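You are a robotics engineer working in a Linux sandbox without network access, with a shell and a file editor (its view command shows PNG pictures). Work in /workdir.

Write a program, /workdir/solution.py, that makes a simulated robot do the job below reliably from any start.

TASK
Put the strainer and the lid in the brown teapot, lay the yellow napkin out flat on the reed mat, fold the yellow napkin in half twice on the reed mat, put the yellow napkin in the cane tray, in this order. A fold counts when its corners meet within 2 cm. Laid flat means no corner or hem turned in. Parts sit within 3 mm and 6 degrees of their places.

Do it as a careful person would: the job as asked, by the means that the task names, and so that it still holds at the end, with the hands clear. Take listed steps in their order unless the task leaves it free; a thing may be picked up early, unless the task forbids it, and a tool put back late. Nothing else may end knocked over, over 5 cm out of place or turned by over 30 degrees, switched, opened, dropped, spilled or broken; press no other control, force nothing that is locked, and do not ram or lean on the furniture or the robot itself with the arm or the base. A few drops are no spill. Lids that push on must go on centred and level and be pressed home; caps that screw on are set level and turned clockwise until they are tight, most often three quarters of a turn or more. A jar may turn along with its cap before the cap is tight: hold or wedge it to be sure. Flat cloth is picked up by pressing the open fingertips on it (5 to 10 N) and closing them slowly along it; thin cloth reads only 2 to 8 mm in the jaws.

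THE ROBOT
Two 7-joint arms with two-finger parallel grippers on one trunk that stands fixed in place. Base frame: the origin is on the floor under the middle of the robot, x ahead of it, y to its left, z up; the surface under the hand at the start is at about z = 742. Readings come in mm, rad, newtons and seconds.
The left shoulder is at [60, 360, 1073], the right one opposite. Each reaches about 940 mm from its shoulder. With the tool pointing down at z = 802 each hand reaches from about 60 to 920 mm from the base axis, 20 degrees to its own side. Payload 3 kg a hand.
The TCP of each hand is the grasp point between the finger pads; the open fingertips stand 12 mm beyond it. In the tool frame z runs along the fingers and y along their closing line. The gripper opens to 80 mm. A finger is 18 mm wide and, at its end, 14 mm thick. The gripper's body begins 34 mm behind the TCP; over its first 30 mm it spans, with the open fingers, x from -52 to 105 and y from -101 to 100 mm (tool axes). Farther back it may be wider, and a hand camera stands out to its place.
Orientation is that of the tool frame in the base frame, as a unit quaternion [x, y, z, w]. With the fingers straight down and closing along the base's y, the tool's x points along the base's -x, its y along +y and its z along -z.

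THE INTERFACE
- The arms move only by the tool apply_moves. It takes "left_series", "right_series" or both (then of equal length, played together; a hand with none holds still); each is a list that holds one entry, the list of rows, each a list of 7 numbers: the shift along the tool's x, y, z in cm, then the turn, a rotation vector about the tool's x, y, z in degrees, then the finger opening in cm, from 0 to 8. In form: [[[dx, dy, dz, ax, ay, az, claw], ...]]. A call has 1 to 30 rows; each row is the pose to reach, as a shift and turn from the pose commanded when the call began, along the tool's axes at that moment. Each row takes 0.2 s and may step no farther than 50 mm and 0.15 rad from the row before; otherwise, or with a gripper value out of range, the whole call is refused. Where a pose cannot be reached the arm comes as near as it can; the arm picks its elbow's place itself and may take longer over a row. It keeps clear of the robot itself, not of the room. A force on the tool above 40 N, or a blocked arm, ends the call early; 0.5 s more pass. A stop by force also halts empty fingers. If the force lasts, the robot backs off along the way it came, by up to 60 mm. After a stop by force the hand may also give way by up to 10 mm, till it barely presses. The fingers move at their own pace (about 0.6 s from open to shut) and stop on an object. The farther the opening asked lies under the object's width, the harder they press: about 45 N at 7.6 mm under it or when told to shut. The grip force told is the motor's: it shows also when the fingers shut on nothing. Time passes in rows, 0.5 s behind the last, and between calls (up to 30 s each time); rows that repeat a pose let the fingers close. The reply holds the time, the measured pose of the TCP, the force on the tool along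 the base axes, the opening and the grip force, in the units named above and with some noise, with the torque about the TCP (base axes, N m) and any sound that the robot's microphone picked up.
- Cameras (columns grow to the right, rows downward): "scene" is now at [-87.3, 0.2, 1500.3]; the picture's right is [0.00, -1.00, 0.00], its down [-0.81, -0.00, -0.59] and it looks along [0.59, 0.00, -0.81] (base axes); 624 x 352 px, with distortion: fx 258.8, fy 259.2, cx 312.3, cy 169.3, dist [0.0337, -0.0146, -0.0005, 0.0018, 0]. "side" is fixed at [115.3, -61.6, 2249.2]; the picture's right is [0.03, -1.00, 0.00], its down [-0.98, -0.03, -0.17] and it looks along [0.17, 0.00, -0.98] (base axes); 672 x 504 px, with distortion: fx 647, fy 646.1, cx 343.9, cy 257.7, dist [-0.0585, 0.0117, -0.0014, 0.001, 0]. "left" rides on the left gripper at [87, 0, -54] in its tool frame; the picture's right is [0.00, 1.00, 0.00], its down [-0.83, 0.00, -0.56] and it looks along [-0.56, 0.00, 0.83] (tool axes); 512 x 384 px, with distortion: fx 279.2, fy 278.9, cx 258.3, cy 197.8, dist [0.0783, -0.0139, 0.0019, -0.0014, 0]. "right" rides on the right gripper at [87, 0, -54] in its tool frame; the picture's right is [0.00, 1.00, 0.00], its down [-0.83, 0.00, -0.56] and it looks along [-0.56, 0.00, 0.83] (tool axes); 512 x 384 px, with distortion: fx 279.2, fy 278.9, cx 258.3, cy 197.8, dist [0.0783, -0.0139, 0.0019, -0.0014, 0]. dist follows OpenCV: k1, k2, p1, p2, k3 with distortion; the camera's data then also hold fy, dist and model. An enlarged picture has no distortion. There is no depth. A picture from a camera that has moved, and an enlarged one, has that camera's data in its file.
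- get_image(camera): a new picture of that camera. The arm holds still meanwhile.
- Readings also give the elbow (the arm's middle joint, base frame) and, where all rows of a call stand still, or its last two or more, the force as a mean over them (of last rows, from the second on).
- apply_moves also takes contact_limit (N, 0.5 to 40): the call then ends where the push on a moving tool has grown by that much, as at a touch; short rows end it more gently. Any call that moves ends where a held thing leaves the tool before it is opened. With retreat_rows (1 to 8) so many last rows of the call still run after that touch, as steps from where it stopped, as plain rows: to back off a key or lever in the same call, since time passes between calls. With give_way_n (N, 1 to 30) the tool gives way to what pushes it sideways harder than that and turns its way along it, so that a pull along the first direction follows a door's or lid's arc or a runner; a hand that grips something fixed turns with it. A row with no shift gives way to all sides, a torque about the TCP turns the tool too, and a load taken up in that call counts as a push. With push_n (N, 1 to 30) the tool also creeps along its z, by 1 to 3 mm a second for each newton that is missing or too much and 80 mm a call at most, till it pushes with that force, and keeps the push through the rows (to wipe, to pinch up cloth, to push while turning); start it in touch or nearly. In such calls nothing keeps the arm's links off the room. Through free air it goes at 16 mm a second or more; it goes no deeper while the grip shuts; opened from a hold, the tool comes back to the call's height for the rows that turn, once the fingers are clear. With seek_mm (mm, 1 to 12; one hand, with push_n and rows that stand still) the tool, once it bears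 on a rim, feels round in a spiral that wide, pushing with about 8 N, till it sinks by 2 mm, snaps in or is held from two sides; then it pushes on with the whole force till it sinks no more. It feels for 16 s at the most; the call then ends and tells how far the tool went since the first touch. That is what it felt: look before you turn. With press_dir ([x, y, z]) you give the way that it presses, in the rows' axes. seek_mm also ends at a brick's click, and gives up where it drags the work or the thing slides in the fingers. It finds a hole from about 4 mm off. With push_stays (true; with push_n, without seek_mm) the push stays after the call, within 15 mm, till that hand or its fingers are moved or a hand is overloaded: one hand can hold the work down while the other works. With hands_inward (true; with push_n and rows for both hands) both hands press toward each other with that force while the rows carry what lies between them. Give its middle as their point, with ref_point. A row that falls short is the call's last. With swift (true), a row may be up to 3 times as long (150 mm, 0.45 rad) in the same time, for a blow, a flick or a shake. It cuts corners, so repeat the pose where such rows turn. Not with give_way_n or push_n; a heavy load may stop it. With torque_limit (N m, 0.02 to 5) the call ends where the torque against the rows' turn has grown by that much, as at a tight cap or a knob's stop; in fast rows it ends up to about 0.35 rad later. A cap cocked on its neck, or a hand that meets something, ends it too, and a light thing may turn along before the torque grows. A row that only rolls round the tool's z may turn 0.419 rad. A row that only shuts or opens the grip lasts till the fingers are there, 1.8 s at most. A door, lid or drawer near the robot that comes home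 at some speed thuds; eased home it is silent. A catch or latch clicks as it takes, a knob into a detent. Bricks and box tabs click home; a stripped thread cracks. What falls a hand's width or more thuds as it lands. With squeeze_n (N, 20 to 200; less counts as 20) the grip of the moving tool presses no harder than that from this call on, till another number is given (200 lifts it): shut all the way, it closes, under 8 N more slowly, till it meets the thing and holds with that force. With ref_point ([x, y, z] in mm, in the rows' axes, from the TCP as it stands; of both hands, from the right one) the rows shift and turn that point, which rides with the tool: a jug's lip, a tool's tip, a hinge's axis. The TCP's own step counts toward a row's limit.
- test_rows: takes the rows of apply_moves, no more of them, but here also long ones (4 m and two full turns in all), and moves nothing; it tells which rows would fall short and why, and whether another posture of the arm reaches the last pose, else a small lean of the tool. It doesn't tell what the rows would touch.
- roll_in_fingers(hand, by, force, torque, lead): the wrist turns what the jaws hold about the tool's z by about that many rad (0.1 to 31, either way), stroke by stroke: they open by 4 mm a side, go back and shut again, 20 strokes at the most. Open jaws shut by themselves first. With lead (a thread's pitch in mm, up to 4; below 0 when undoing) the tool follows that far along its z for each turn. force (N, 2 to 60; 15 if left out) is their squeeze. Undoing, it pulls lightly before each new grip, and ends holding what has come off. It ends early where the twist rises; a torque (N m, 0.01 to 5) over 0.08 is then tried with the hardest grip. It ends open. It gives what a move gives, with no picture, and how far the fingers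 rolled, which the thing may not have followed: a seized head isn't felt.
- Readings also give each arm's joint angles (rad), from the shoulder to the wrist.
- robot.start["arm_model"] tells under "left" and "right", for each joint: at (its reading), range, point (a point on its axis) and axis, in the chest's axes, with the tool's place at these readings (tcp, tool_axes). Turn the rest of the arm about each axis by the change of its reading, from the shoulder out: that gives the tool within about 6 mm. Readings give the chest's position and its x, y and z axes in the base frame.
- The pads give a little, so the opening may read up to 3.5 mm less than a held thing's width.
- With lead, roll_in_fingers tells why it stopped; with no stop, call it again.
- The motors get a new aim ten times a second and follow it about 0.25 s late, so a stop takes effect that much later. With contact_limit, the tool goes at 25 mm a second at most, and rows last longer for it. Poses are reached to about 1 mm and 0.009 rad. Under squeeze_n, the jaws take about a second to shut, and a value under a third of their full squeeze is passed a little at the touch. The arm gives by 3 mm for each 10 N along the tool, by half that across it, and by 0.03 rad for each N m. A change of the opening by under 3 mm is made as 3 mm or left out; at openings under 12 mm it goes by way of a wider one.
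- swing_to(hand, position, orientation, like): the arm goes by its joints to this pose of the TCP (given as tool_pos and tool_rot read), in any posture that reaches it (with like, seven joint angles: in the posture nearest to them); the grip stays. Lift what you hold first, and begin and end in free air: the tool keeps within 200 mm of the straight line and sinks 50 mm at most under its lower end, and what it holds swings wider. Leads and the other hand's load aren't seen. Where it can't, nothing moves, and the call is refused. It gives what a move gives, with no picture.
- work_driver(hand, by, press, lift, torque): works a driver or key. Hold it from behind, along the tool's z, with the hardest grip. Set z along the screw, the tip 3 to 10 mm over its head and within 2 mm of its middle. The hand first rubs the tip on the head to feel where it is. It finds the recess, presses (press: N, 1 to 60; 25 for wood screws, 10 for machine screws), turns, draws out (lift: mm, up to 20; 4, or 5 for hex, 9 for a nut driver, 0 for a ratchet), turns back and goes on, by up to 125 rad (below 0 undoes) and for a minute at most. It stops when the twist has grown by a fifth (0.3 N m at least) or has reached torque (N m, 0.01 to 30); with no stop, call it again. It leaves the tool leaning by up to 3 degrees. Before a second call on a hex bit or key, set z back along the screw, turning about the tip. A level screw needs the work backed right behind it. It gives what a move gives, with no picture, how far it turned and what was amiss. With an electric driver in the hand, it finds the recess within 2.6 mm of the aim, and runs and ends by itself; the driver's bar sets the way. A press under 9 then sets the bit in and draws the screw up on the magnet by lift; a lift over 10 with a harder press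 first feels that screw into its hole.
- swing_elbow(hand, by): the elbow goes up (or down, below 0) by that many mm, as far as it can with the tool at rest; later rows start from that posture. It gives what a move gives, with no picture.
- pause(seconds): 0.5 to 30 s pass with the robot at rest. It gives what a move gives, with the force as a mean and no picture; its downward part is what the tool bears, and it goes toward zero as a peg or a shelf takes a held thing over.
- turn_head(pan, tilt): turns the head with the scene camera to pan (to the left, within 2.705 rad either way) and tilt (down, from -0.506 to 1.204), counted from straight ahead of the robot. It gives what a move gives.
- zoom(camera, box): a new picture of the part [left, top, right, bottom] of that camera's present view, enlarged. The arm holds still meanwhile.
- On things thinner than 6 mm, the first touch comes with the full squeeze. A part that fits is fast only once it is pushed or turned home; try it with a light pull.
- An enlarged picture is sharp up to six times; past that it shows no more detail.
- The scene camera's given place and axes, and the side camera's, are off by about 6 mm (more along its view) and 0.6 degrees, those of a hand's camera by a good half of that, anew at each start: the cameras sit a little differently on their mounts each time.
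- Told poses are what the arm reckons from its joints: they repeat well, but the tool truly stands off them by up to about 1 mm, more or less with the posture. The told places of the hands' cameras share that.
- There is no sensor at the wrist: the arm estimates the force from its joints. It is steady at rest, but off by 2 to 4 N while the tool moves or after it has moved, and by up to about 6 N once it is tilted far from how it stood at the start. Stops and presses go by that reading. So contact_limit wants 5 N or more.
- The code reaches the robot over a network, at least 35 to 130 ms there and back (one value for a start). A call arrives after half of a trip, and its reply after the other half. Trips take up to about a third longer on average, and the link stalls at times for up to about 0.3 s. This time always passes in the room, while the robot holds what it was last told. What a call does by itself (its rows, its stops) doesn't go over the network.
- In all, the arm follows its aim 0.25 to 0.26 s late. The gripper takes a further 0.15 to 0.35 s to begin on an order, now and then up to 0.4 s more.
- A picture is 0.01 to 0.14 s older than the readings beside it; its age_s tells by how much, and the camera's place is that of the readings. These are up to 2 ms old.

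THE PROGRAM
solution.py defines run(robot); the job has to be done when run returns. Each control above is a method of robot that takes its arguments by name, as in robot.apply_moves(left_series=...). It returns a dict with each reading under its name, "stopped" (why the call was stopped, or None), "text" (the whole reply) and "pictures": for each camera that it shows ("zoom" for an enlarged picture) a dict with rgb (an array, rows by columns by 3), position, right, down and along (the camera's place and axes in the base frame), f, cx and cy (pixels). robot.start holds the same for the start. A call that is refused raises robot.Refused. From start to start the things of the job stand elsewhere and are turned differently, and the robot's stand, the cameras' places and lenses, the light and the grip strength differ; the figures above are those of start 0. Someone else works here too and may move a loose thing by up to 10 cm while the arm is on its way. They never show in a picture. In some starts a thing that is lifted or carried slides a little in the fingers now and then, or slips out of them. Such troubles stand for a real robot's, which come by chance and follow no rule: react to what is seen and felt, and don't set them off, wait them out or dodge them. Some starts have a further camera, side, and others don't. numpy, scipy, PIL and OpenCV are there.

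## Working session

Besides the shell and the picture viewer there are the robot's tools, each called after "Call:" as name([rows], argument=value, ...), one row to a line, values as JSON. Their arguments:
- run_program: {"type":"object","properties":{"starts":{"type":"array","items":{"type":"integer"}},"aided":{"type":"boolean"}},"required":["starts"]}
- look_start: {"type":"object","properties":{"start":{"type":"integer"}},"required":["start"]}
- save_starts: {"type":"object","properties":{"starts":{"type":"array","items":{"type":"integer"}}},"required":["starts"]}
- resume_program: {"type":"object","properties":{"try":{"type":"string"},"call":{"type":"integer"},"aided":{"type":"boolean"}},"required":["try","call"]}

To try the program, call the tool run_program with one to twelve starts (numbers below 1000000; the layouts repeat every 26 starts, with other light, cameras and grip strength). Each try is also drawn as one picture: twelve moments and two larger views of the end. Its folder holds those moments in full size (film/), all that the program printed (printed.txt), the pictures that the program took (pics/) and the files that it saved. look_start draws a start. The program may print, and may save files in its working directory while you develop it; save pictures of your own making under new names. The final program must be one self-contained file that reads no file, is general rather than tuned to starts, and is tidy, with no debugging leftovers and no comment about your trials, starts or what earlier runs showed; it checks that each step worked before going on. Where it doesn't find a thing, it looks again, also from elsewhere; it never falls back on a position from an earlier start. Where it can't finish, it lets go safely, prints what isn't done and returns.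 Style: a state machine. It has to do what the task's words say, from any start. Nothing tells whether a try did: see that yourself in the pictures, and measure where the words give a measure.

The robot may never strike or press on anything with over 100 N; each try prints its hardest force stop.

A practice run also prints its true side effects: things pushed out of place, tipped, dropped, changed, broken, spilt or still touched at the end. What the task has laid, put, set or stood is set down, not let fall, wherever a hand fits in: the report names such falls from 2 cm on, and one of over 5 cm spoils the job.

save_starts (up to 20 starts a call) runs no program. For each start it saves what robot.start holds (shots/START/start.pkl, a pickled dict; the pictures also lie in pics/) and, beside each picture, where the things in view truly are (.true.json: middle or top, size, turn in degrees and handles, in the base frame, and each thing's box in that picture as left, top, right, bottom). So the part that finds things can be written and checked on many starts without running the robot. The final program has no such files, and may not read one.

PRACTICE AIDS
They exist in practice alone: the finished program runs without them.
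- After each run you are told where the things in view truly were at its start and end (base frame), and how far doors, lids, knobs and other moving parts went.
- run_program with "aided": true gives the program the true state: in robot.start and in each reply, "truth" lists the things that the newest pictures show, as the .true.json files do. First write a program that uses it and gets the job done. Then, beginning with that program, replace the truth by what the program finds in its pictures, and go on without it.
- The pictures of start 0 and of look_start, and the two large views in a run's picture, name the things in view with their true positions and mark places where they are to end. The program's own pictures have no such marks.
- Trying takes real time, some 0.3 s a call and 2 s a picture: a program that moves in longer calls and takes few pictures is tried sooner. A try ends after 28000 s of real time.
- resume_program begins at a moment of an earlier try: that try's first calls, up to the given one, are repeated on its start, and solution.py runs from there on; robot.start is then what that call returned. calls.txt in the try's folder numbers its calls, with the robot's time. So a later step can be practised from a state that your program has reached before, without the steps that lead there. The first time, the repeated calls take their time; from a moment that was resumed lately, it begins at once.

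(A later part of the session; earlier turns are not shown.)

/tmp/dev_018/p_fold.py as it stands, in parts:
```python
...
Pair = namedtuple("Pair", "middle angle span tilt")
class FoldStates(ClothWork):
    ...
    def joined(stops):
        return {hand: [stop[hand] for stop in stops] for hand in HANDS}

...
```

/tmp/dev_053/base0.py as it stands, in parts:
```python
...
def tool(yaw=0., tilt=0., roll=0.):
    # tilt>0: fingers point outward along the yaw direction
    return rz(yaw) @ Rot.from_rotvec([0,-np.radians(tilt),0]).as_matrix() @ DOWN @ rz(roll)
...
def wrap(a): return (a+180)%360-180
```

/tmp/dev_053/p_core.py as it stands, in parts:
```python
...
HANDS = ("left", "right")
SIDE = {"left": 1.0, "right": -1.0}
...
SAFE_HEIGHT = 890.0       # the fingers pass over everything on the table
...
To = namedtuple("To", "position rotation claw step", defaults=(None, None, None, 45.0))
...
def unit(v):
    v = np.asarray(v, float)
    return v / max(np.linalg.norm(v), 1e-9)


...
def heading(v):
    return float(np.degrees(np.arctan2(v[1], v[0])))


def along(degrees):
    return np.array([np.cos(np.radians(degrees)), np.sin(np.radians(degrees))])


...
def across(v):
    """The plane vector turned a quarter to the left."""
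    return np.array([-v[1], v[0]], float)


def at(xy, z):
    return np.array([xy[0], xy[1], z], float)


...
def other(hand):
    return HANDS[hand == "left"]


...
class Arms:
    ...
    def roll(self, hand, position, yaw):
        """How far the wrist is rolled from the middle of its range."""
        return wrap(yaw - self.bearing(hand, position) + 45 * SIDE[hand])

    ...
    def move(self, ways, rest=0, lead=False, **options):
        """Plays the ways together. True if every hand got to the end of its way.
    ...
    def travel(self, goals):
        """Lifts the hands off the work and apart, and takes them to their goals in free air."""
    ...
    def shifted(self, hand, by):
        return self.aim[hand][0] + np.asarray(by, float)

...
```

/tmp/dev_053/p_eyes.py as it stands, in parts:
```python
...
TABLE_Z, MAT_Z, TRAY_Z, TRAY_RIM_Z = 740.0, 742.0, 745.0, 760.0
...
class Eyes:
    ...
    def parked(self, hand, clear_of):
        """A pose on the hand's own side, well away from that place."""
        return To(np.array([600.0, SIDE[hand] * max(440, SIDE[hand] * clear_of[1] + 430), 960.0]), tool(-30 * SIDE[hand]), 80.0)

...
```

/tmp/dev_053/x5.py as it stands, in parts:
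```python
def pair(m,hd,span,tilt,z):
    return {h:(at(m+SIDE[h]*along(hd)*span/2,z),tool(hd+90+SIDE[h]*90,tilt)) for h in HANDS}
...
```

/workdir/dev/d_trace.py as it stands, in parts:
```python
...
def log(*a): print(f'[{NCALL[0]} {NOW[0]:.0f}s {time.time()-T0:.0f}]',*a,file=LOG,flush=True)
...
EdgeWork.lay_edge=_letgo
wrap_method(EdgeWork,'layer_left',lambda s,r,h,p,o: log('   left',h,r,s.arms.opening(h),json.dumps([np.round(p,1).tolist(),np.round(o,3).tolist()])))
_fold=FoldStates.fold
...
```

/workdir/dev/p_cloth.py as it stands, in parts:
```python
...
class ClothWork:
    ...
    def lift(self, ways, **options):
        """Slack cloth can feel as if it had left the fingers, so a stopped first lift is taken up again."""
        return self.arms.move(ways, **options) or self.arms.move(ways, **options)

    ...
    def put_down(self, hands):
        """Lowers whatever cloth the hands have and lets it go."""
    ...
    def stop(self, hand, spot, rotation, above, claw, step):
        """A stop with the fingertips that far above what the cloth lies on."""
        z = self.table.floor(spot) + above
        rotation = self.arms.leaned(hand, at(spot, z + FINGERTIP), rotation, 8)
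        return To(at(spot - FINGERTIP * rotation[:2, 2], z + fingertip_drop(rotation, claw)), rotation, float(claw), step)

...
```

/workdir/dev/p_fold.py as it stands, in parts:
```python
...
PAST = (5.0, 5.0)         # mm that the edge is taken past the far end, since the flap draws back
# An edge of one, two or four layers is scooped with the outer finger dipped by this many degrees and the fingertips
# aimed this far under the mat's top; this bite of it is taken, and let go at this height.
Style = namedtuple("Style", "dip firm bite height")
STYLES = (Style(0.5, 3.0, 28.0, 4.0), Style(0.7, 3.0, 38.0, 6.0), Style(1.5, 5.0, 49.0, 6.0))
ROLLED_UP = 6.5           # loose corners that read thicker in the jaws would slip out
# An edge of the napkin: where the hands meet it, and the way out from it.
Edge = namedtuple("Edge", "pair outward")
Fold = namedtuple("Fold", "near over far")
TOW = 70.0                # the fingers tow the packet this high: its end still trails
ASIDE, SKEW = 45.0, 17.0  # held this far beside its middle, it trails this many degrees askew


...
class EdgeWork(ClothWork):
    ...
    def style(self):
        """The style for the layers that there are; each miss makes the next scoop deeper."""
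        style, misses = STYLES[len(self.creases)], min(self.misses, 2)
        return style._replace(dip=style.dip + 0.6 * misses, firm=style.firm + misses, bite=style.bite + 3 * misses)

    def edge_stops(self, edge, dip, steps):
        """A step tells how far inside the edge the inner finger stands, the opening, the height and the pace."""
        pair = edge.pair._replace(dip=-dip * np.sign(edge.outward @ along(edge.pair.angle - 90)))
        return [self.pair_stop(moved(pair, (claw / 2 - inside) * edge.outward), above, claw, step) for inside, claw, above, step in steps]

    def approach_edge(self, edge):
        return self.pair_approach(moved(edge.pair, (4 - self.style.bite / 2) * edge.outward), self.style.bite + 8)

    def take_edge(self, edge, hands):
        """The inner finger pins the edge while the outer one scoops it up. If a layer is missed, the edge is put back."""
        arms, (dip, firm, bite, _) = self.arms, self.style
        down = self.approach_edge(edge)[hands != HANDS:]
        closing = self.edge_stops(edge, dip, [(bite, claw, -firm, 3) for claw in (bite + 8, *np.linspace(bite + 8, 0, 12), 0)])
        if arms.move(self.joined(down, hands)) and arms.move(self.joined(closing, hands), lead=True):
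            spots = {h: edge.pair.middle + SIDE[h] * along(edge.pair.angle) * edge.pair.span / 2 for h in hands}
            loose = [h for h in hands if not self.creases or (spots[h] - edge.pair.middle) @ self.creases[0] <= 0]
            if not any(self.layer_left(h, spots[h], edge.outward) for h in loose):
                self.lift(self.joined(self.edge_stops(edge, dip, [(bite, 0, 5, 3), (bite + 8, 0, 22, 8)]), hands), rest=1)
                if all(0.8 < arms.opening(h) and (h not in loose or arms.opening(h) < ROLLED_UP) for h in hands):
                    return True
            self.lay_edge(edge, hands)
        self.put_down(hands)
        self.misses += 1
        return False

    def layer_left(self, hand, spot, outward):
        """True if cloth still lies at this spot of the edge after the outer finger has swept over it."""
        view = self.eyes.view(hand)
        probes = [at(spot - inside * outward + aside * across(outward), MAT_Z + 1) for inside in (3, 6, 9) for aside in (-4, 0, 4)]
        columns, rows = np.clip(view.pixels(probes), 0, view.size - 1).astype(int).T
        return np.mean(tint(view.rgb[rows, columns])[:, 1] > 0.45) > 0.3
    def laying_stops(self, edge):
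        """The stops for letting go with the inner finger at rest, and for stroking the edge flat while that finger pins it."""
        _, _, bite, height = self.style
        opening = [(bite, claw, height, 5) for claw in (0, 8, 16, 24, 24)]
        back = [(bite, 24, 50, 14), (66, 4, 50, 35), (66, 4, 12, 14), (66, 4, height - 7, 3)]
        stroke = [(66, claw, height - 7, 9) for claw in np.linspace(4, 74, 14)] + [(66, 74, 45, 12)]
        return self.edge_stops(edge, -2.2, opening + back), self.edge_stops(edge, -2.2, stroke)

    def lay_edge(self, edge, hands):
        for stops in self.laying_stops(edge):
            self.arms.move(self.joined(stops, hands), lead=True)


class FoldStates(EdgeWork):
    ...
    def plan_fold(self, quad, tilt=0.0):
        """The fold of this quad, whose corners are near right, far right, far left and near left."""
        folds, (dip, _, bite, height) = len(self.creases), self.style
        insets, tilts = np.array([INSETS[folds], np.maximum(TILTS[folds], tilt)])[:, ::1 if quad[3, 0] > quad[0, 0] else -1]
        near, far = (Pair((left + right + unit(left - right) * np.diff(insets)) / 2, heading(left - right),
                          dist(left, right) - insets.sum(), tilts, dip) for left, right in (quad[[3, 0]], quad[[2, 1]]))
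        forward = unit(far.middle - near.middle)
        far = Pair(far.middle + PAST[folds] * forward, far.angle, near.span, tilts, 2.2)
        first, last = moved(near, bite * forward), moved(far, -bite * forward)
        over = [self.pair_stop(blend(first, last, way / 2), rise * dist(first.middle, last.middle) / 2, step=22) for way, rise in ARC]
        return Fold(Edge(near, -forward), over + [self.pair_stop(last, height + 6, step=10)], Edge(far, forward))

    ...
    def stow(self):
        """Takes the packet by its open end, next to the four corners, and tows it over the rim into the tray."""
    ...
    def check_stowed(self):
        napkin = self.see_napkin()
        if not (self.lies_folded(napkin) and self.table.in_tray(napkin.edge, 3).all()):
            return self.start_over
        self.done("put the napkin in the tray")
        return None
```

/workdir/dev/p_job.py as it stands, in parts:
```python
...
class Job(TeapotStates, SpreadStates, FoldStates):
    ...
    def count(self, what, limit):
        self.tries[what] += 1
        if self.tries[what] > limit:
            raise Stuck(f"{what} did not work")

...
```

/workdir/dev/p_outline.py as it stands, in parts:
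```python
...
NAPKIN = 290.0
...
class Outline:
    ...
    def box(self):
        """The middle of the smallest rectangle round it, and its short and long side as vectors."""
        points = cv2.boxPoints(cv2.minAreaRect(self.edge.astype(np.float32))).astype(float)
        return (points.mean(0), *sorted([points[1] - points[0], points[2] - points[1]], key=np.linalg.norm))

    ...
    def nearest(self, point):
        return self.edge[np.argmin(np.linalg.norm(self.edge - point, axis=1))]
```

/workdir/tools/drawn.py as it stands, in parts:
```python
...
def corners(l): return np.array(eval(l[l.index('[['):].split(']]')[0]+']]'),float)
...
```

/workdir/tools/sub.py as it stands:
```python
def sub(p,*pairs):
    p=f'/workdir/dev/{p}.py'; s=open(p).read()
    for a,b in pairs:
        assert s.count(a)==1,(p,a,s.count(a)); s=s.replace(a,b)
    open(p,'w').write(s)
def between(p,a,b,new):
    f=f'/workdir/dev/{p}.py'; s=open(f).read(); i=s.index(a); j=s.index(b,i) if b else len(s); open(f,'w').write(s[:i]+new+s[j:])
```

```bash
cd /workdir; cat dev/p_outline.py dev/p_eyes.py; sed -n '/def stow/,$p' dev_bak_0800/p_fold.py; grep -n "def scoop" -A22 dev_bak_0800/p_fold.py
```

```text
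# ---------------------------------------------------------------- seeing the napkin

NAPKIN = 290.0
HEM_INSET = 28.0          # mm between a hem and the check line beside it
# Where the edge should be, the way out from there, and by how many mm it falls shorter than a flat edge may.
Flaw = namedtuple("Flaw", "point outward size")


def tint(rgb):
    """Red over green and green over blue, as logarithms: shading drops out of both."""
    light = np.log(rgb + 4)
    return light[..., :2] - light[..., 1:]


def disc(radius):
    return cv2.getStructuringElement(cv2.MORPH_ELLIPSE, (2 * int(radius) + 1,) * 2)


def line_through(points):
    """A point of the line that fits best, and its direction from the first point to the last."""
    middle = points.mean(0)
    direction = np.linalg.svd(points - middle, full_matrices=False)[2][0]
    return middle, direction * np.sign(direction @ (points[-1] - points[0]))


def crossing(one, other):
    (p, d), (q, e) = one, other
    return p + d * ((q - p) @ across(e)) / (d @ across(e))


class Corner:
    """A tip of the outline with the two stretches of edge that leave it, one point a millimetre."""

    def __init__(self, tip, legs, directions, checked):
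        self.tip, self.legs, self.directions, self.checked = tip, legs, directions, checked
        self.inward = unit(directions[0] + directions[1])


class Outline:
    """The napkin in a plan: its edge (one point a millimetre, anticlockwise), check lines and corners."""

    def __init__(self, plan, on_cane):
        self.plan = plan
        red, yellow = np.moveaxis(cv2.GaussianBlur(tint(plan.rgb), (0, 0), 0.7), -1, 0)
        pure = ((yellow > np.where(on_cane, 0.66, 0.56)) & (red > 0.03) & (red < 0.25) & plan.seen).astype(np.uint8)
        pure = cv2.morphologyEx(pure, cv2.MORPH_OPEN, disc(2 / plan.scale))
        cloth = np.where(on_cane, yellow > 0.58, (yellow + 2 * red > 0.55) & (yellow > 0.22))
        cloth &= plan.seen & (cv2.dilate(pure, disc(9 / plan.scale)) > 0)
        cloth = cv2.morphologyEx(cloth.astype(np.uint8), cv2.MORPH_CLOSE, disc(2 / plan.scale))
        rims = cv2.findContours(cloth, cv2.RETR_EXTERNAL, cv2.CHAIN_APPROX_NONE)[0]
        rim = max(rims, key=cv2.contourArea, default=None)
        self.area = 0.0 if rim is None else cv2.contourArea(rim) * plan.scale ** 2
        self.found = self.area > 3000
        if not self.found:
            return
        self.mask = cv2.drawContours(np.zeros_like(cloth), [rim], -1, 1, -1)
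        self.whole = bool(cv2.erode(plan.seen.astype(np.uint8), disc(3), borderValue=0)[self.mask > 0].all())
        self.middle = plan.points(np.argwhere(self.mask)[:, ::-1]).mean(0)
        self.lines = ((red - np.median(red[self.mask > 0])) * cv2.erode(self.mask, disc(2))).astype(np.float32)
        edge = gaussian_filter1d(plan.points(rim[:, 0]), 1.5, axis=0, mode="wrap")
        if cv2.contourArea(edge.astype(np.float32), True) < 0:
            edge = edge[::-1]
        edge = np.r_[edge, edge[:1]]
        walked = np.r_[0, np.cumsum(np.linalg.norm(np.diff(edge, axis=0), axis=1))]
        self.edge = np.stack([np.interp(np.arange(int(walked[-1])), walked, c) for c in edge.T], -1)
        self.corners = self.find_corners()

    def sample(self, image, points):
        uv = self.plan.pixels(points).astype(np.float32).reshape(-1, np.shape(points)[-2], 2)
        return cv2.remap(image, uv[..., 0], uv[..., 1], cv2.INTER_LINEAR).reshape(np.shape(points)[:-1])

    def bends(self, reach):
        """The turn of the edge at each point, in degrees; positive where it juts out."""
        ahead, behind = np.roll(self.edge, -reach, 0) - self.edge, self.edge - np.roll(self.edge, reach, 0)
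        return wrap(np.degrees(np.arctan2(ahead[:, 1], ahead[:, 0]) - np.arctan2(behind[:, 1], behind[:, 0])))

    def line_beside(self, start, direction, inward, length):
        """How plainly a check line runs beside this stretch of edge, as it does beside a hem."""
        steps, depths = np.arange(5.0, length, 2), np.arange(10, 46)
        best, inset = 0.0, 0
        for slant in np.linspace(-0.12, 0.12, 5):
            deep = depths[:, None] + slant * (steps - steps.mean())
            strips = [self.sample(self.lines, start + steps[:, None] * direction + (deep + shift)[..., None] * inward)
                      for shift in (-7, 0, 7)]
            crest = np.percentile(strips[1], 25, axis=1) - np.maximum(*(np.median(s, axis=1) for s in strips[::2]))
            if crest.max() > best:
                best, inset = crest.max(), depths[crest.argmax()]
        return best * np.interp(abs(inset - HEM_INSET), (5, 12), (1, 0))

    def find_corners(self):
        count, sharp, gentle = len(self.edge), self.bends(16), np.abs(self.bends(18))
        corners = []
        for i in np.flatnonzero((sharp > 45) & (sharp >= maximum_filter1d(sharp, 31, mode="wrap"))):
            legs, lines = [], []
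            for sign in (1, -1):
                index = (i + sign * np.arange(min(300, count // 2))) % count
                kink = gentle[index] * (np.arange(len(index)) > 26)
                first = int(np.argmax(kink > 24)) if (kink > 24).any() else len(index) - 1
                legs.append(self.edge[index[:first + int(np.argmax(kink[first:first + 22])) + 1]])
                lines.append(line_through(legs[-1][5:45]))
            directions = [line[1] for line in lines]
            square = abs(directions[0] @ directions[1]) < 0.35
            tip = crossing(*lines) if square else self.edge[i]
            checked = min(self.line_beside(tip, directions[k], directions[1 - k], min(len(legs[k]), 55)) for k in (0, 1))
            corners.append(Corner(tip, legs, directions, checked if square and dist(tip, self.edge[i]) < 10 else 0.0))
        return corners

    def tips(self):
        """The places on the edge where it juts out."""
        bends = self.bends(30)
        return np.flatnonzero((bends > 22) & (bends >= maximum_filter1d(bends, 41, mode="wrap")))

    def hems(self):
        """For each point of the edge, whether it runs straight with a check line beside it."""
        count, straight = len(self.edge), np.abs(self.bends(24)) < 28
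        plain = np.zeros(count, bool)
        for i in np.flatnonzero(straight)[::8]:
            index = np.arange(i - 22, i + 23) % count
            middle, direction = line_through(self.edge[index])
            plain[index] |= self.line_beside(middle - 25 * direction, direction, across(direction), 46) > 0.045
        return plain

    def box(self):
        """The middle of the smallest rectangle round it, and its short and long side as vectors."""
        points = cv2.boxPoints(cv2.minAreaRect(self.edge.astype(np.float32))).astype(float)
        return (points.mean(0), *sorted([points[1] - points[0], points[2] - points[1]], key=np.linalg.norm))

    def quad(self):
        """The four corners that the sides point to, anticlockwise, whatever became of the tips."""
        box = cv2.boxPoints(cv2.minAreaRect(self.edge.astype(np.float32))).astype(float)
        box = box[np.argsort([heading(p - self.middle) for p in box])]
        for _ in range(3):
            sides = []
            for a, b in zip(box, np.roll(box, -1, 0)):
                direction = unit(b - a)
                share, off = (self.edge - a) @ direction / dist(a, b), (self.edge - a) @ across(direction)
                near = (np.abs(share - 0.5) < 0.33) & (np.abs(off) < 45)
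                sides.append(line_through(self.edge[near][np.argsort(share[near])]) if near.sum() > 20 else (a, direction))
            box = np.array([crossing(sides[k - 1], sides[k]) for k in range(4)])
        return box

    def lengthwise(self):
        """Its corners as near right, far right, far left and near left, with a long side leading from the first."""
        quads = [np.roll(self.quad(), k, 0) for k in range(4)]
        quad = max(quads, key=lambda q: (dist(q[0], q[1]) > 0.75 * NAPKIN, q[1, 0] - q[0, 0]))
        tips = [min((c.tip for c in self.corners), key=lambda tip: dist(tip, p), default=p) for p in quad]
        return np.array([tip if dist(tip, p) < 16 else p for tip, p in zip(tips, quad)])

    def hem_course(self, a, b):
        """Where the hem from a to b should run, going by the check line beside it, and by how much the edge falls short."""
        direction, steps, depths = unit(b - a), np.arange(-9.0, dist(a, b) + 9, 3), np.arange(-25.0, 60)
        probes = a + steps[:, None, None] * direction + depths[:, None] * across(direction)
        lines = median_filter(self.sample(self.lines, probes), (9, 1)) * (np.abs(depths - HEM_INSET) < 19)
        powers, weights = np.vander(steps / NAPKIN - 0.5, 4), lines.max(1).clip(0, 0.08) * 12
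        fit = least_squares(lambda c: np.r_[weights * (powers @ c - depths[lines.argmax(1)]), c[:3] / 40],
                            [0, 0, 0, HEM_INSET], loss="cauchy", f_scale=2.0)
        margins = powers @ fit.x - depths[(self.sample(self.mask, probes) | (depths > 58)).argmax(1)]
        inset = np.clip(np.percentile(margins, 75), HEM_INSET - 3, HEM_INSET + 3)
        course = a + steps[:, None] * direction + (powers @ fit.x - inset)[:, None] * across(direction)
        return course, inset - margins * (np.median(weights) > 0.3)

    def flaws(self):
        """What is amiss at each corner (near right, far right, far left, near left) and along the hem after it."""
        quad = self.quad()
        quad = np.roll(quad, -int(np.argmin(quad.sum(1))), 0)
        courses, shortfalls = zip(*(self.hem_course(a, b) for a, b in zip(quad, np.roll(quad, -1, 0))))
        quad = np.array([crossing(line_through(courses[k - 1][-8:]), line_through(courses[k][:8])) for k in range(4)])
        missing = [max(-cv2.pointPolygonTest(self.edge.astype(np.float32), p.tolist(), True), 0) for p in quad]
        flaws = []
        for k, (corner, course) in enumerate(zip(quad, courses)):
            ends = k, (k + 1) % 4
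            clear = np.all([(course - quad[i]) @ unit(quad[j] - quad[i]) > 15 + 1.5 * missing[i] for i, j in (ends, ends[::-1])], 0)
            shortfall = gaussian_filter1d(shortfalls[k], 1.0) * clear
            blunt = self.bends(11)[np.linalg.norm(self.edge - corner, axis=1) < missing[k] + 14].max(initial=0) < 60
            flaws.append(Flaw(corner, unit(corner - self.middle), missing[k] - (8 if blunt else 10)))
            flaws.append(Flaw(course[shortfall.argmax()], -across(unit(course[-1] - course[0])), shortfall.max() - 10))
        return flaws

    def inward(self, tip):
        return unit(self.edge[np.linalg.norm(self.edge - tip, axis=1) < 40].mean(0) - tip)

    def nearest(self, point):
        return self.edge[np.argmin(np.linalg.norm(self.edge - point, axis=1))]


# ---------------------------------------------------------------- the table and what stands on it

TABLE_Z, MAT_Z, TRAY_Z, TRAY_RIM_Z = 740.0, 742.0, 745.0, 760.0
MAT_HALF = 220.0
TRAY_SIZE = np.array([360.0, 220.0])
MAT = rectangle(np.full(2, 2 * MAT_HALF), blueness)
TRAY = rectangle(TRAY_SIZE, blueness)

# A round thing shows an edge this high over its foot, and is brown or not at the probe's radius.
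Round = namedtuple("Round", "edge height probe brown")
MOUTH = Round(circle(26.2, brightness), 77.0, 30.0, True)
SEATED_LID = Round(circle(30.3, darkness), 9.0, 21.0, True)
KNOB = Round(circle(6.0, not_brown), 33.0, 14.0, True)
# A part is gripped this high over its foot, from this opening to this width; seated, its foot is at this z.
Part = namedtuple("Part", "name look height grip claw width seat")
STRAINER = Part("strainer", Round(circle(23.0, brightness), 55.0, 26.0, False), 57.0, 53.0, 80.0, 57.8, 780.0)
LID = Part("lid", Round(circle(30.3, not_brown), 9.0, 21.0, True), 33.0, 30.5, 50.0, 17.0, 830.0)


def find_round(view, thing, near, half, floor, apart_from=None, least=0.45):
    """The foot of the round thing within half of near, or None; floor gives the height under a place."""
    plan = Plan(view, near, half + 36, floor(near) + thing.height, max(half / 220, 0.7))
    score = match(plan, thing.edge)
    if apart_from is not None:
        score[np.linalg.norm(plan.grid - apart_from, axis=-1) < 70] = 0
    for _ in range(4):
        spot, matched = best_place(plan, score)
        score[np.linalg.norm(plan.grid - spot, axis=-1) < 15] = 0
        middle, fitted = fit_circle(view, thing.edge, at(spot, floor(spot) + thing.height), 0.1)
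        ring = np.c_[middle[:2] + thing.probe * thing.edge.normals, np.full(len(thing.edge.normals), middle[2])]
        uv = np.clip(view.pixels(ring), 0, view.size - 1).astype(int)
        brown = np.percentile(not_brown(view.rgb[uv[:, 1], uv[:, 0]]), 30) < -0.2
        if (matched + fitted) / 2 > least and brown == thing.brown:
            return middle - thing.height * UP
    return None


class Eyes:
    """Takes the hand cameras over the table and corrects their pictures."""

    SIGHT_LINE = unit([-0.46, 0.0, 0.89])  # in the tool frame, through a part of the picture clear of the fingers

    def __init__(self, arms):
        self.arms = arms
        self.errors = {camera: np.zeros(6) for camera in (*HANDS, "scene")}
        self.gains = {camera: np.ones(3) for camera in self.errors}  # they make the mat look grey
        self.lens, self.mount = {}, {}
        for hand in HANDS:
            position, rotation = arms.pose(hand)
            self.lens[hand] = lens = View(arms.robot.start["pictures"][hand])
            self.mount[hand] = (lens.position - position) @ rotation, lens.axes @ rotation

    def view(self, camera):
        picture = self.arms.call("get_image", camera=camera)["pictures"][camera]
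        return View(picture, self.gains[camera]).remounted(self.errors[camera])

    def close_up(self, hand, middle, half):
        """An enlarged view of the square about the middle."""
        position, rotation = self.arms.pose(hand)
        lens = copy.copy(self.lens[hand])
        lens.position, lens.axes = position + rotation @ self.mount[hand][0], self.mount[hand][1] @ rotation.T
        uv = np.clip(lens.pixels(middle + half * np.array([[1, 1, 0], [1, -1, 0], [-1, 1, 0], [-1, -1, 0]])), 0, lens.size)
        if np.ptp(uv, axis=0).min() < 40:
            return self.view(hand)
        reply = self.arms.call("zoom", camera=hand, box=[int(v) for v in (*uv.min(0), *uv.max(0))])
        return View(reply["pictures"]["zoom"], self.gains[hand]).remounted(self.errors[hand])

    def station(self, hand, target, yaw, distance):
        """The pose from which the camera looks at the target as steeply as the arm allows."""
        hinge = at(-across(along(self.arms.bearing(hand, target))), 0)
        stops = []
        for lean in sorted(range(-24, 49, 3), key=abs):
            rotation = turn(hinge, lean) @ tool(yaw, -27)
            stops.append(To(target - rotation @ (self.mount[hand][0] + distance * self.SIGHT_LINE), rotation, 80.0))
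        return min(stops, key=lambda stop: max(abs(self.arms.spare(hand, *stop[:2]) - 125), 110))

    def parked(self, hand, clear_of):
        """A pose on the hand's own side, well away from that place."""
        return To(np.array([600.0, SIDE[hand] * max(440, SIDE[hand] * clear_of[1] + 430), 960.0]), tool(-30 * SIDE[hand]), 80.0)

    def go_over(self, target, hand=None, yaw=0.0, distance=430.0):
        """Brings a camera over the target and tells whose it is."""
        hand = hand or HANDS[int(target[1] < -30)]
        stop = self.station(hand, target, yaw, distance)
        self.arms.travel({hand: stop, other(hand): self.parked(other(hand), stop.position)})
        return hand


class Stuck(Exception):
    """The job cannot go on."""


class Table:
    """Where the mat, the tray and the teapot are."""

    def __init__(self, arms, eyes):
        self.arms, self.eyes = arms, eyes
        self.mat = self.tray = self.pot = None
        self.tray_yaw = 0.0

    def find_mat(self):
        """Finds the mat, and by its edges and its colour sets the hand cameras right."""
        yaws = range(-12, 13, 3)
        for pan, tilt in ((None, None), (0.0, 0.85), (-0.4, 0.75), (0.4, 0.75)):
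            if pan is not None:
                self.arms.travel({h: self.eyes.parked(h, [0, 250 * SIDE[h]]) for h in HANDS})
                self.arms.call("turn_head", pan=pan, tilt=tilt)
            middle, _, share = find_rectangle(self.eyes.view("scene"), MAT, at([650, 0], MAT_Z), np.array([550, 750]), yaws)
            if share < 0.55:
                continue
            views = [(h, self.eyes.view(self.eyes.go_over(middle, h, yaw)))
                     for h, yaw in (("right", 0), ("right", 90), ("left", -90), ("left", 0))]
            middle, yaw, _ = find_rectangle(views[0][1], MAT, middle, 320, yaws)
            self.mat, errors, share = calibrate(views, MAT, middle, yaw)
            if share > 0.8:
                self.eyes.errors.update(errors)
                for hand, view in views:
                    plan = Plan(view, self.mat, 200, MAT_Z, 4.0)
                    red, yellow = np.median(tint(plan.rgb[plan.seen]), 0)
                    self.eyes.gains[hand] = np.exp([-red, 0.0, yellow])
                return
        raise Stuck("the reed mat was not found")

    def find_tray(self):
        """Finds the cane tray beside the mat, and the teapot by its mouth or by what is in it."""
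        for shift, yaw in (((0, -350), 90), ((-30, -350), 0), ((-70, -480), 0)):
            near = at(self.mat + shift, TRAY_RIM_Z)
            view = self.eyes.view(self.eyes.go_over(near, "right", yaw))
            middle, self.tray_yaw, share = find_rectangle(view, TRAY, near, 330, range(-30, 31, 3))
            self.tray = middle[:2]
            pot = self.pot_in(view, self.tray, 300)
            self.pot = self.pot if pot is None else pot
            if share > 0.4 and self.pot is not None:
                return
        raise Stuck("the cane tray with the teapot was not found")

    def pot_in(self, view, near, half):
        for thing, z in ((STRAINER.look, STRAINER.seat), (MOUTH, TRAY_Z)):
            foot = find_round(view, thing, near, half, lambda _: z)
            if foot is not None:
                return foot[:2]
        return None

    def in_tray(self, points, margin=0.0):
        local = (np.asarray(points)[..., :2] - self.tray) @ turn(UP, self.tray_yaw)[:2, :2]
        return (np.abs(local) < TRAY_SIZE / 2 + margin).all(-1)

    def on_mat(self, points, margin=0.0):
        return (np.abs(np.asarray(points)[..., :2] - self.mat) < MAT_HALF + margin).all(-1)

    def floor(self, spot):
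        return MAT_Z if self.on_mat(spot, 8) else TRAY_Z if self.in_tray(spot) else TABLE_Z

    def has_room(self, position, rotation):
        """True if the gripper's body keeps clear of the table and the teapot."""
        lowest = position[2] + min(rotation[2] @ (x, y, -34) for x, wide in ((-52, 101), (52, 101), (100, 30)) for y in (-wide, wide))
        x, y, _ = (at(self.pot, position[2] + 34) - position) @ rotation
        return lowest > MAT_Z and np.hypot(max(-52 - x, x - 105, 0), max(abs(y) - 101, 0)) >= np.interp(lowest, (830, 850, 875), (98, 45, 0))

    def places(self, first):
        """Where to look for a thing: where it was last, then all over the table."""
        shifts = ((70, 340), (0, 0), (0, -350), (250, 300), (-100, 430), (250, -100))
        return ([] if first is None else [first[:2]]) + [self.mat + shift for shift in shifts]

    def napkin_in(self, view, near, half, scale=1.0):
        plan = Plan(view, near, half, self.floor(near) + 1, scale)
        return Outline(plan, self.in_tray(plan.grid, 12))
    def stow(self):
        """Takes the packet by its last crease and tows it, its open end trailing, over the rim into the tray."""
        self.count("stowing the napkin", 6)
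        arms, table, hand = self.arms, self.table, "right"
        middle, *sides = self.napkin.box()
        side = max(sides, key=lambda s: abs(unit(s) @ self.crease_side))
        outward, direction = unit(side) * np.sign(side @ self.crease_side), along(table.tray_yaw - 90)
        edge = self.napkin.nearest(middle + outward * np.linalg.norm(side) / 2)
        end = table.tray - 50 * along(table.tray_yaw) + (NAPKIN / 4 - SCOOP + 8) * direction
        swing = wrap(heading(direction) - heading(outward))
        yaw = min((heading(outward) + 90, heading(outward) - 90),
                  key=lambda y: max(abs(arms.roll(hand, edge, y)), abs(arms.roll(hand, end, y + swing))))
        if not self.scoop(hand, edge, outward, yaw):
            return self.check_fold
        knots = np.array([arms.aim[hand][0][:2], edge + 10 * outward + 30 * direction, end - 280 * direction, end - 220 * direction])
        way = []
        for share in np.linspace(0, 1, 9)[1:]:
            spot = np.array([1, 3, 3, 1]) * share ** np.arange(4) * (1 - share) ** np.arange(3, -1, -1) @ knots
            point = at(spot, MAT_Z + FINGERTIP + 40 + (TOW - 60) * share)
            way.append(To(point, arms.leaned(hand, point, tool(yaw + swing * min(1.4 * share, 1))), step=20))
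        way += [To(at(end - back * direction, TRAY_Z + FINGERTIP + above), step=step) for back, above, step in (
            (165, TOW - 3, 20), (75, TOW - 3, 18), (42, 56, 15), (15, 28, 15), (0, 9, 8))]
        if not arms.move({hand: way}):
            self.put_down([hand])
            return self.check_fold
        end = end + 12 * direction
        arms.move({hand: [To(), To(at(end, arms.aim[hand][0][2]), claw=24.0, step=4), To(), To(at(end, TRAY_Z + 50), step=10),
                          To(at(end, SAFE_HEIGHT), step=25)]})
        self.napkin_at = end - 55 * direction
        return self.check_stowed

    def scoop(self, hand, edge, outward, yaw):
        """One finger pins the packet down while the other sweeps its folded edge up against it.

        The pinning finger creeps inward, since the least move outward would draw the top layer along.
        """
        arms, rotation, wide = self.arms, turn(at(across(outward), 0), 1.5) @ tool(yaw), SCOOP + 9
        way = [self.stop(hand, edge - (SCOOP - claw / 2 + 0.2 * (wide - claw)) * outward, rotation, above, claw, step)
               for claw, above, step in ((wide, 135, 45), (wide, 28, 45), (wide, 8, 12),
                                         *((claw, -FIRM - 2, 3) for claw in (wide, *np.linspace(wide, 0, 11), 0)), (0, 28, 10))]
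        arms.travel({hand: way[0], other(hand): self.eyes.parked(other(hand), edge)})
        if arms.move({hand: way[1:4]}) and arms.move({hand: way[4:-1]}, lead=True):
            self.lift({hand: way[-1:]}, rest=1)
            if arms.opening(hand) > 1:
                return True
        self.put_down([hand])
        return False

    def check_stowed(self):
        napkin = self.see_napkin()
        if not (self.lies_folded(napkin) and self.table.in_tray(napkin.edge, 3).all()):
            return self.start_over
        self.done("put the napkin in the tray")
        return None
178:    def scoop(self, hand, edge, outward, yaw):
179-        """One finger pins the packet down while the other sweeps its folded edge up against it.
180-
181-        The pinning finger creeps inward, since the least move outward would draw the top layer along.
182-        """
183-        arms, rotation, wide = self.arms, turn(at(across(outward), 0), 1.5) @ tool(yaw), SCOOP + 9
184-        way = [self.stop(hand, edge - (SCOOP - claw / 2 + 0.2 * (wide - claw)) * outward, rotation, above, claw, step)
185-               for claw, above, step in ((wide, 135, 45), (wide, 28, 45), (wide, 8, 12),
186-                                         *((claw, -FIRM - 2, 3) for claw in (wide, *np.linspace(wide, 0, 11), 0)), (0, 28, 10))]
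187-        arms.travel({hand: way[0], other(hand): self.eyes.parked(other(hand), edge)})
188-        if arms.move({hand: way[1:4]}) and arms.move({hand: way[4:-1]}, lead=True):
189-            self.lift({hand: way[-1:]}, rest=1)
190-            if arms.opening(hand) > 1:
191-                return True
192-        self.put_down([hand])
193-        return False
194-
195-    def check_stowed(self):
196-        napkin = self.see_napkin()
197-        if not (self.lies_folded(napkin) and self.table.in_tray(napkin.edge, 3).all()):
198-            return self.start_over
199-        self.done("put the napkin in the tray")
200-        return None
```

```bash
cd /workdir; cat tools/common.py; cat tools/sub.py; cat tools/closes.py; ls runs | tail -40 | tr '\n' ' '; echo; ls runs/067_start153 | head -80 | tr '\n' ' '; ls runs/*/*_close.pkl | cut -d/ -f2 | cut -d_ -f1 | sort | uniq -c | tr '\n' ' '
```

```text
import sys, glob, pickle, numpy as np, cv2, re
def load(*parts):
    ns={}; exec(compile(''.join(open(f'/workdir/dev/{p}.py').read() for p in parts),'parts','exec'),ns); return ns
def mkview(ns,d):
    v=ns['View'].__new__(ns['View']); v.__dict__.update(d); v.rgb=v.rgb.astype(np.float32); return v
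def sheet(ims,cols,out='/tmp/m.png',w=None):
    if w: ims=[cv2.resize(i,(w,int(w*i.shape[0]/i.shape[1])),interpolation=cv2.INTER_AREA) for i in ims]
    H=max(i.shape[0] for i in ims); W=max(i.shape[1] for i in ims); o=[]
    for i in ims:
        if i.ndim==2: i=np.dstack([i]*3)
        c=np.zeros((H,W,3),np.uint8); c[:i.shape[0],:i.shape[1]]=i; o.append(c)
    while len(o)%cols: o.append(o[0]*0)
    cv2.imwrite(out,np.vstack([np.hstack(o[k:k+cols]) for k in range(0,len(o),cols)]))
np.set_printoptions(precision=2, suppress=True, linewidth=200)
def allns(): return load('p_head','p_core','p_shapes','p_outline','p_eyes','p_teapot','p_cloth','p_fold','p_job')
def C(T,n): t=T[n]; return np.array(t.get('centre') or t['top'],float)
def bgr(rgb): return np.clip(rgb[:,:,::-1],0,255).astype(np.uint8).copy()
def label(im,t,y=14): cv2.putText(im,t,(2,y),0,.45,(0,0,0),3); cv2.putText(im,t,(2,y),0,.45,(255,255,255),1); return im
def ld(ns,f): d=pickle.load(open(f,'rb')); d['v']=mkview(ns,d['view']); return d
def sub(p,*pairs):
    p=f'/workdir/dev/{p}.py'; s=open(p).read()
    for a,b in pairs:
        assert s.count(a)==1,(p,a,s.count(a)); s=s.replace(a,b)
    open(p,'w').write(s)
def between(p,a,b,new):
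    f=f'/workdir/dev/{p}.py'; s=open(f).read(); i=s.index(a); j=s.index(b,i) if b else len(s); open(f,'w').write(s[:i]+new+s[j:])
import sys; sys.path.insert(0,'/workdir/tools')
from common import *
ns=allns()
# closes.py cols width half RUNGLOB did1,did2 : plans of the close pictures, true corners marked
cols,w,half=map(int,sys.argv[1:4]); ims=[]
for run in sys.argv[4].split(','):
  for r in sorted(glob.glob(f'/workdir/runs/{run}')):
    last=None
    for f in sorted(glob.glob(r+'/v*close.pkl')):
        d=ld(ns,f)
        if d['did'] not in sys.argv[5].split(','): continue
        Cn=np.array(d['truth']['yellow napkin']['own_corners'],float)
        p=ns['Plan'](d['v'],d['c'],half,746,2*half/w); im=bgr(p.rgb*1.0)
        for k,c in enumerate(Cn):
            ray=c-d['v'].position; q=d['v'].position+ray*(746-d['v'].position[2])/ray[2]
            u=p.pixels(q).astype(int); cv2.circle(im,tuple(map(int,u)),2,[(0,0,255),(0,160,0),(255,0,0),(255,0,255)][k],-1)
        im=np.ascontiguousarray(im[::-1,::-1]); label(im,r.split('start')[-1]+' '+d['did'][-5:]+str([round(c[2]-742) for c in Cn])+f" {np.linalg.norm(Cn[:,None]-Cn,axis=-1).max():.0f}"); ims.append(im)
sheet(ims,cols)
054_start144 054_start148 054_start149 054_start151 054_start152 055_start137 056_start137 057_start137 058_start137 059_start137 060_start137 061_start137 062_start137 063_start137 064_start137 065_start137 066_start137 067_start153 067_start154 067_start155 067_start156 067_start157 067_start158 067_start159 067_start160 067_start161 067_start162 067_start163 067_start164 068_start137 069_start137 070_start137 071_start137 072_start137 073_start137 074_start137 075_start137 076_start137 077_start137 078_start137 
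calls.txt film film.png log.txt memo0011_find_part.pkl memo0041_find_part.pkl memo0071_spread.pkl memo0083_spread.pkl memo0095_spread.pkl memo0106_spread.pkl memo0114_spread.pkl memo0120_spread.pkl memo0128_spread.pkl memo0134_spread.pkl memo0139_spread.pkl memo0156_check_fold.pkl memo0163_check_fold.pkl memo0183_check_fold.pkl memo0195_check_stowed.pkl pics printed.txt solution.py v0001_survey_scene.pkl v0003_survey_right.pkl v0005_survey_right.pkl v0007_survey_left.pkl v0009_survey_left.pkl v0011_survey_right.pkl v0013_find_part_left.pkl v0016_pick_part_left.pkl v0019_pick_part_left.pkl v0027_pick_part_right.pkl v0030_pick_part_right.pkl v0035_seat_part_right.pkl v0041_check_seat_right.pkl v0043_find_part_left.pkl v0046_pick_part_left.pkl v0049_pick_part_left.pkl v0057_pick_part_right.pkl v0060_pick_part_right.pkl v0065_seat_part_right.pkl v0071_check_seat_right.pkl v0073_spread_napkin.pkl v0086_spread_napkin.pkl v0097_spread_napkin.pkl v0108_spread_napkin.pkl v0116_spread_napkin.pkl v0122_spread_napkin.pkl v0130_spread_napkin.pkl v0136_spread_napkin.pkl v0141_spread_napkin.pkl v0158_check_fold_napkin.pkl v0159_check_fold_close.pkl v0165_check_fold_napkin.pkl v0166_check_fold_close.pkl v0171_fold_again_lift_left.pkl v0172_fold_again_lift_right.pkl v0185_check_fold_napkin.pkl v0186_check_fold_close.pkl v0197_check_stowed_napkin.pkl v0198_check_stowed_close.pkl      62 054       1 059      44 067 
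```

```bash
cd /workdir; cp dev/p_fold.py dev_bak_0800/p_fold_openend.py; cat > /tmp/e.py <<'EOF'
import sys; sys.path.insert(0,'/workdir/tools')
from sub import *
sub('p_fold',
('''# An edge of one, two or four layers is scooped with the outer finger dipped by this many degrees and the fingertips
# aimed this far under the mat's top; this bite of it is taken, and let go at this height.
Style = namedtuple("Style", "dip firm bite height")
STYLES = (Style(0.5, 3.0, 28.0, 4.0), Style(0.7, 3.0, 38.0, 6.0), Style(1.5, 5.0, 49.0, 6.0))
''','''# An edge of one, two or four layers is scooped with the outer finger dipped by this many degrees and the fingertips
# aimed this far under the mat's top. This bite of it is taken, while the inner finger creeps inward by this much,
# and it is let go at this height.
Style = namedtuple("Style", "dip firm bite creep height")
STYLES = (Style(0.5, 3.0, 28.0, 0.0, 4.0), Style(0.7, 3.0, 38.0, 0.0, 6.0), Style(1.5, 5.0, 40.0, 10.0, 9.0))
'''),
('''# An edge of the napkin: where the hands meet it, and the way out from it.
Edge = namedtuple("Edge", "pair outward")
''','''# An edge of the napkin: where the hands meet it, the way out from it, and the hands that meet loose corners.
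Edge = namedtuple("Edge", "pair outward loose", defaults=((),))
'''),
('''TOW = 70.0                # the fingers tow the packet this high: its end still trails
ASIDE, SKEW = 45.0, 17.0  # held this far beside its middle, it trails this many degrees askew
''','''# The packet is towed over the rim with its end trailing: how far from its goal the fingers are, how high and how fast.
TOW = ((165, 85, 20), (75, 85, 18), (42, 56, 15), (15, 28, 15), (0, 9, 8))
'''),
('''        arms, (dip, firm, bite, _) = self.arms, self.style
        down = self.approach_edge(edge)[hands != HANDS:]
        closing = self.edge_stops(edge, dip, [(bite, claw, -firm, 3) for claw in (bite + 8, *np.linspace(bite + 8, 0, 12), 0)])
        if arms.move(self.joined(down, hands)) and arms.move(self.joined(closing, hands), lead=True):
            spots = {h: edge.pair.middle + SIDE[h] * along(edge.pair.angle) * edge.pair.span / 2 for h in hands}
            loose = [h for h in hands if not self.creases or (spots[h] - edge.pair.middle) @ self.creases[0] <= 0]
            if not any(self.layer_left(h, spots[h], edge.outward) for h in loose):
                self.lift(self.joined(self.edge_stops(edge, dip, [(bite, 0, 5, 3), (bite + 8, 0, 22, 8)]), hands), rest=1)
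                if all(0.8 < arms.opening(h) and (h not in loose or arms.opening(h) < ROLLED_UP) for h in hands):
                    return True
            self.lay_edge(edge, hands)
        self.put_down(hands)
        self.misses += 1
        return False

    def layer_left(self, hand, spot, outward):
        """True if cloth still lies at this spot of the edge after the outer finger has swept over it."""
        view = self.eyes.view(hand)
        probes = [at(spot - inside * outward + aside * across(outward), MAT_Z + 1) for inside in (3, 6, 9) for aside in (-4, 0, 4)]
''','''        arms, (dip, firm, bite, creep, _) = self.arms, self.style
        down = self.approach_edge(edge)[hands != HANDS:]
        closing = [(bite + creep * shut, (bite + 8) * (1 - shut), -firm, 3) for shut in (0, *np.linspace(0, 1, 12), 1)]
        rising = [(bite + creep, 0, 5, 3), (bite + max(creep, 8), 0, 22, 8)]
        if arms.move(self.joined(down, hands)) and arms.move(self.joined(self.edge_stops(edge, dip, closing), hands), lead=True):
            if not any(self.layer_left(edge, hand) for hand in edge.loose):
                self.lift(self.joined(self.edge_stops(edge, dip, rising), hands), rest=1)
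                if all(arms.opening(h) > 0.8 for h in hands) and all(arms.opening(h) < ROLLED_UP for h in edge.loose):
                    return True
            self.lay_edge(edge, hands)
        self.put_down(hands)
        self.misses += 1
        return False

    def layer_left(self, edge, hand):
        """True if cloth still lies where the outer finger of this hand has swept over the edge."""
        view, sideways = self.eyes.view(hand), along(edge.pair.angle)
        probes = [at(edge.pair.middle + (SIDE[hand] * edge.pair.span / 2 + aside) * sideways - inside * edge.outward, MAT_Z + 1)
                  for inside in (3, 6, 9) for aside in (-4, 0, 4)]
'''),
('''        _, _, bite, height = self.style
        opening =''','''        bite, height = self.style.bite, self.style.height
        opening ='''),
('''        folds, (dip, _, bite, height) = len(self.creases), self.style
''','''        folds, (dip, _, bite, _, height) = len(self.creases), self.style
'''),
('''        return Fold(Edge(near, -forward), over''','''        loose = [h for h in HANDS if not folds or SIDE[h] * along(near.angle) @ self.creases[0] <= 0]
        return Fold(Edge(near, -forward, loose), over'''),
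)
between('p_fold','    def stow(self):','    def check_stowed(self):','''    def stow(self):
        """Takes the packet by its last crease and tows it, its open end trailing, over the rim into the tray."""
        self.count("stowing the napkin", 10)
        arms, table, hand = self.arms, self.table, "right"
        middle, *sides = self.napkin.box()
        outward = max((sign * unit(side) for side in sides for sign in (1, -1)), key=self.creases[1].dot)
        spot, course = self.napkin.nearest(middle + NAPKIN / 4 * outward), along(table.tray_yaw - 90)
        place = table.tray - 50 * along(table.tray_yaw)
        end, swing = place + 40 * course, wrap(heading(course) - heading(outward))
        yaw = min((heading(outward) + 90, heading(outward) - 90),
                  key=lambda y: max(abs(arms.roll(hand, spot, y)), abs(arms.roll(hand, end, y + swing))))
        edge = Edge(Pair(spot, yaw, 0.0, 0.0), outward)
        arms.travel({hand: self.approach_edge(edge)[0][hand]._replace(position=at(spot, SAFE_HEIGHT)),
                     other(hand): self.eyes.parked(other(hand), spot)})
        if not self.take_edge(edge, [hand]):
            return self.check_fold
        knots = np.array([arms.aim[hand][0][:2], spot + 10 * outward + 30 * course, end - 280 * course, end - 220 * course])
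        way = []
        for share in np.linspace(0, 1, 9)[1:]:
            point = np.array([1, 3, 3, 1]) * share ** np.arange(4) * (1 - share) ** np.arange(3, -1, -1) @ knots
            way.append(self.stop(hand, point, tool(yaw + swing * min(1.4 * share, 1)), 40 + 30 * share, 0, 20))
        way += [self.stop(hand, end - back * course, tool(yaw + swing), above, 0, step) for back, above, step in TOW]
        if not arms.move({hand: way}):
            self.put_down([hand])
            return self.check_fold
        arms.move({hand: [To(), To(arms.shifted(hand, at(12 * course, 0)), claw=24.0, step=4), To(),
                          To(arms.shifted(hand, at(12 * course, 30)), step=10)]})
        self.napkin_at, self.misses = place, 0
        return self.check_stowed

''')
sub('d_trace',
('''lambda s,r,h,p,o: log('   left',h,r,s.arms.opening(h),json.dumps([np.round(p,1).tolist(),np.round(o,3).tolist()]))''','''lambda s,r,e,h: log('   left',h,r,s.arms.opening(h),json.dumps([np.round(e.pair.middle+SIDE[h]*e.pair.span/2*along(e.pair.angle),1).tolist(),np.round(e.outward,3).tolist()]))'''))
EOF
python3 /tmp/e.py; tools/mk.sh 900; grep -n "TOW\|SCOOP\|FIRM" dev_bak_0800/p_fold.py | head -5; python3 tools/closes.py 8 240 115 '054_*,067_*' stow
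```

```text
1718 ../solution.py
5:FIRM = 3.0                # mm that the fingertips are aimed under the mat's top, so that both bear
8:TOW = 90.0                # the fingers tow the packet this high: its end still trails
9:SCOOP = 40.0              # mm of the packet's edge that are taken between the fingers
38:        closing = [self.pair_stop(moved(near, -claw / 2 * forward), -FIRM, claw, 3) for claw in (wide, *np.linspace(wide, 0, 12), 0)]
155:        end = table.tray - 50 * along(table.tray_yaw) + (NAPKIN / 4 - SCOOP + 8) * direction
```

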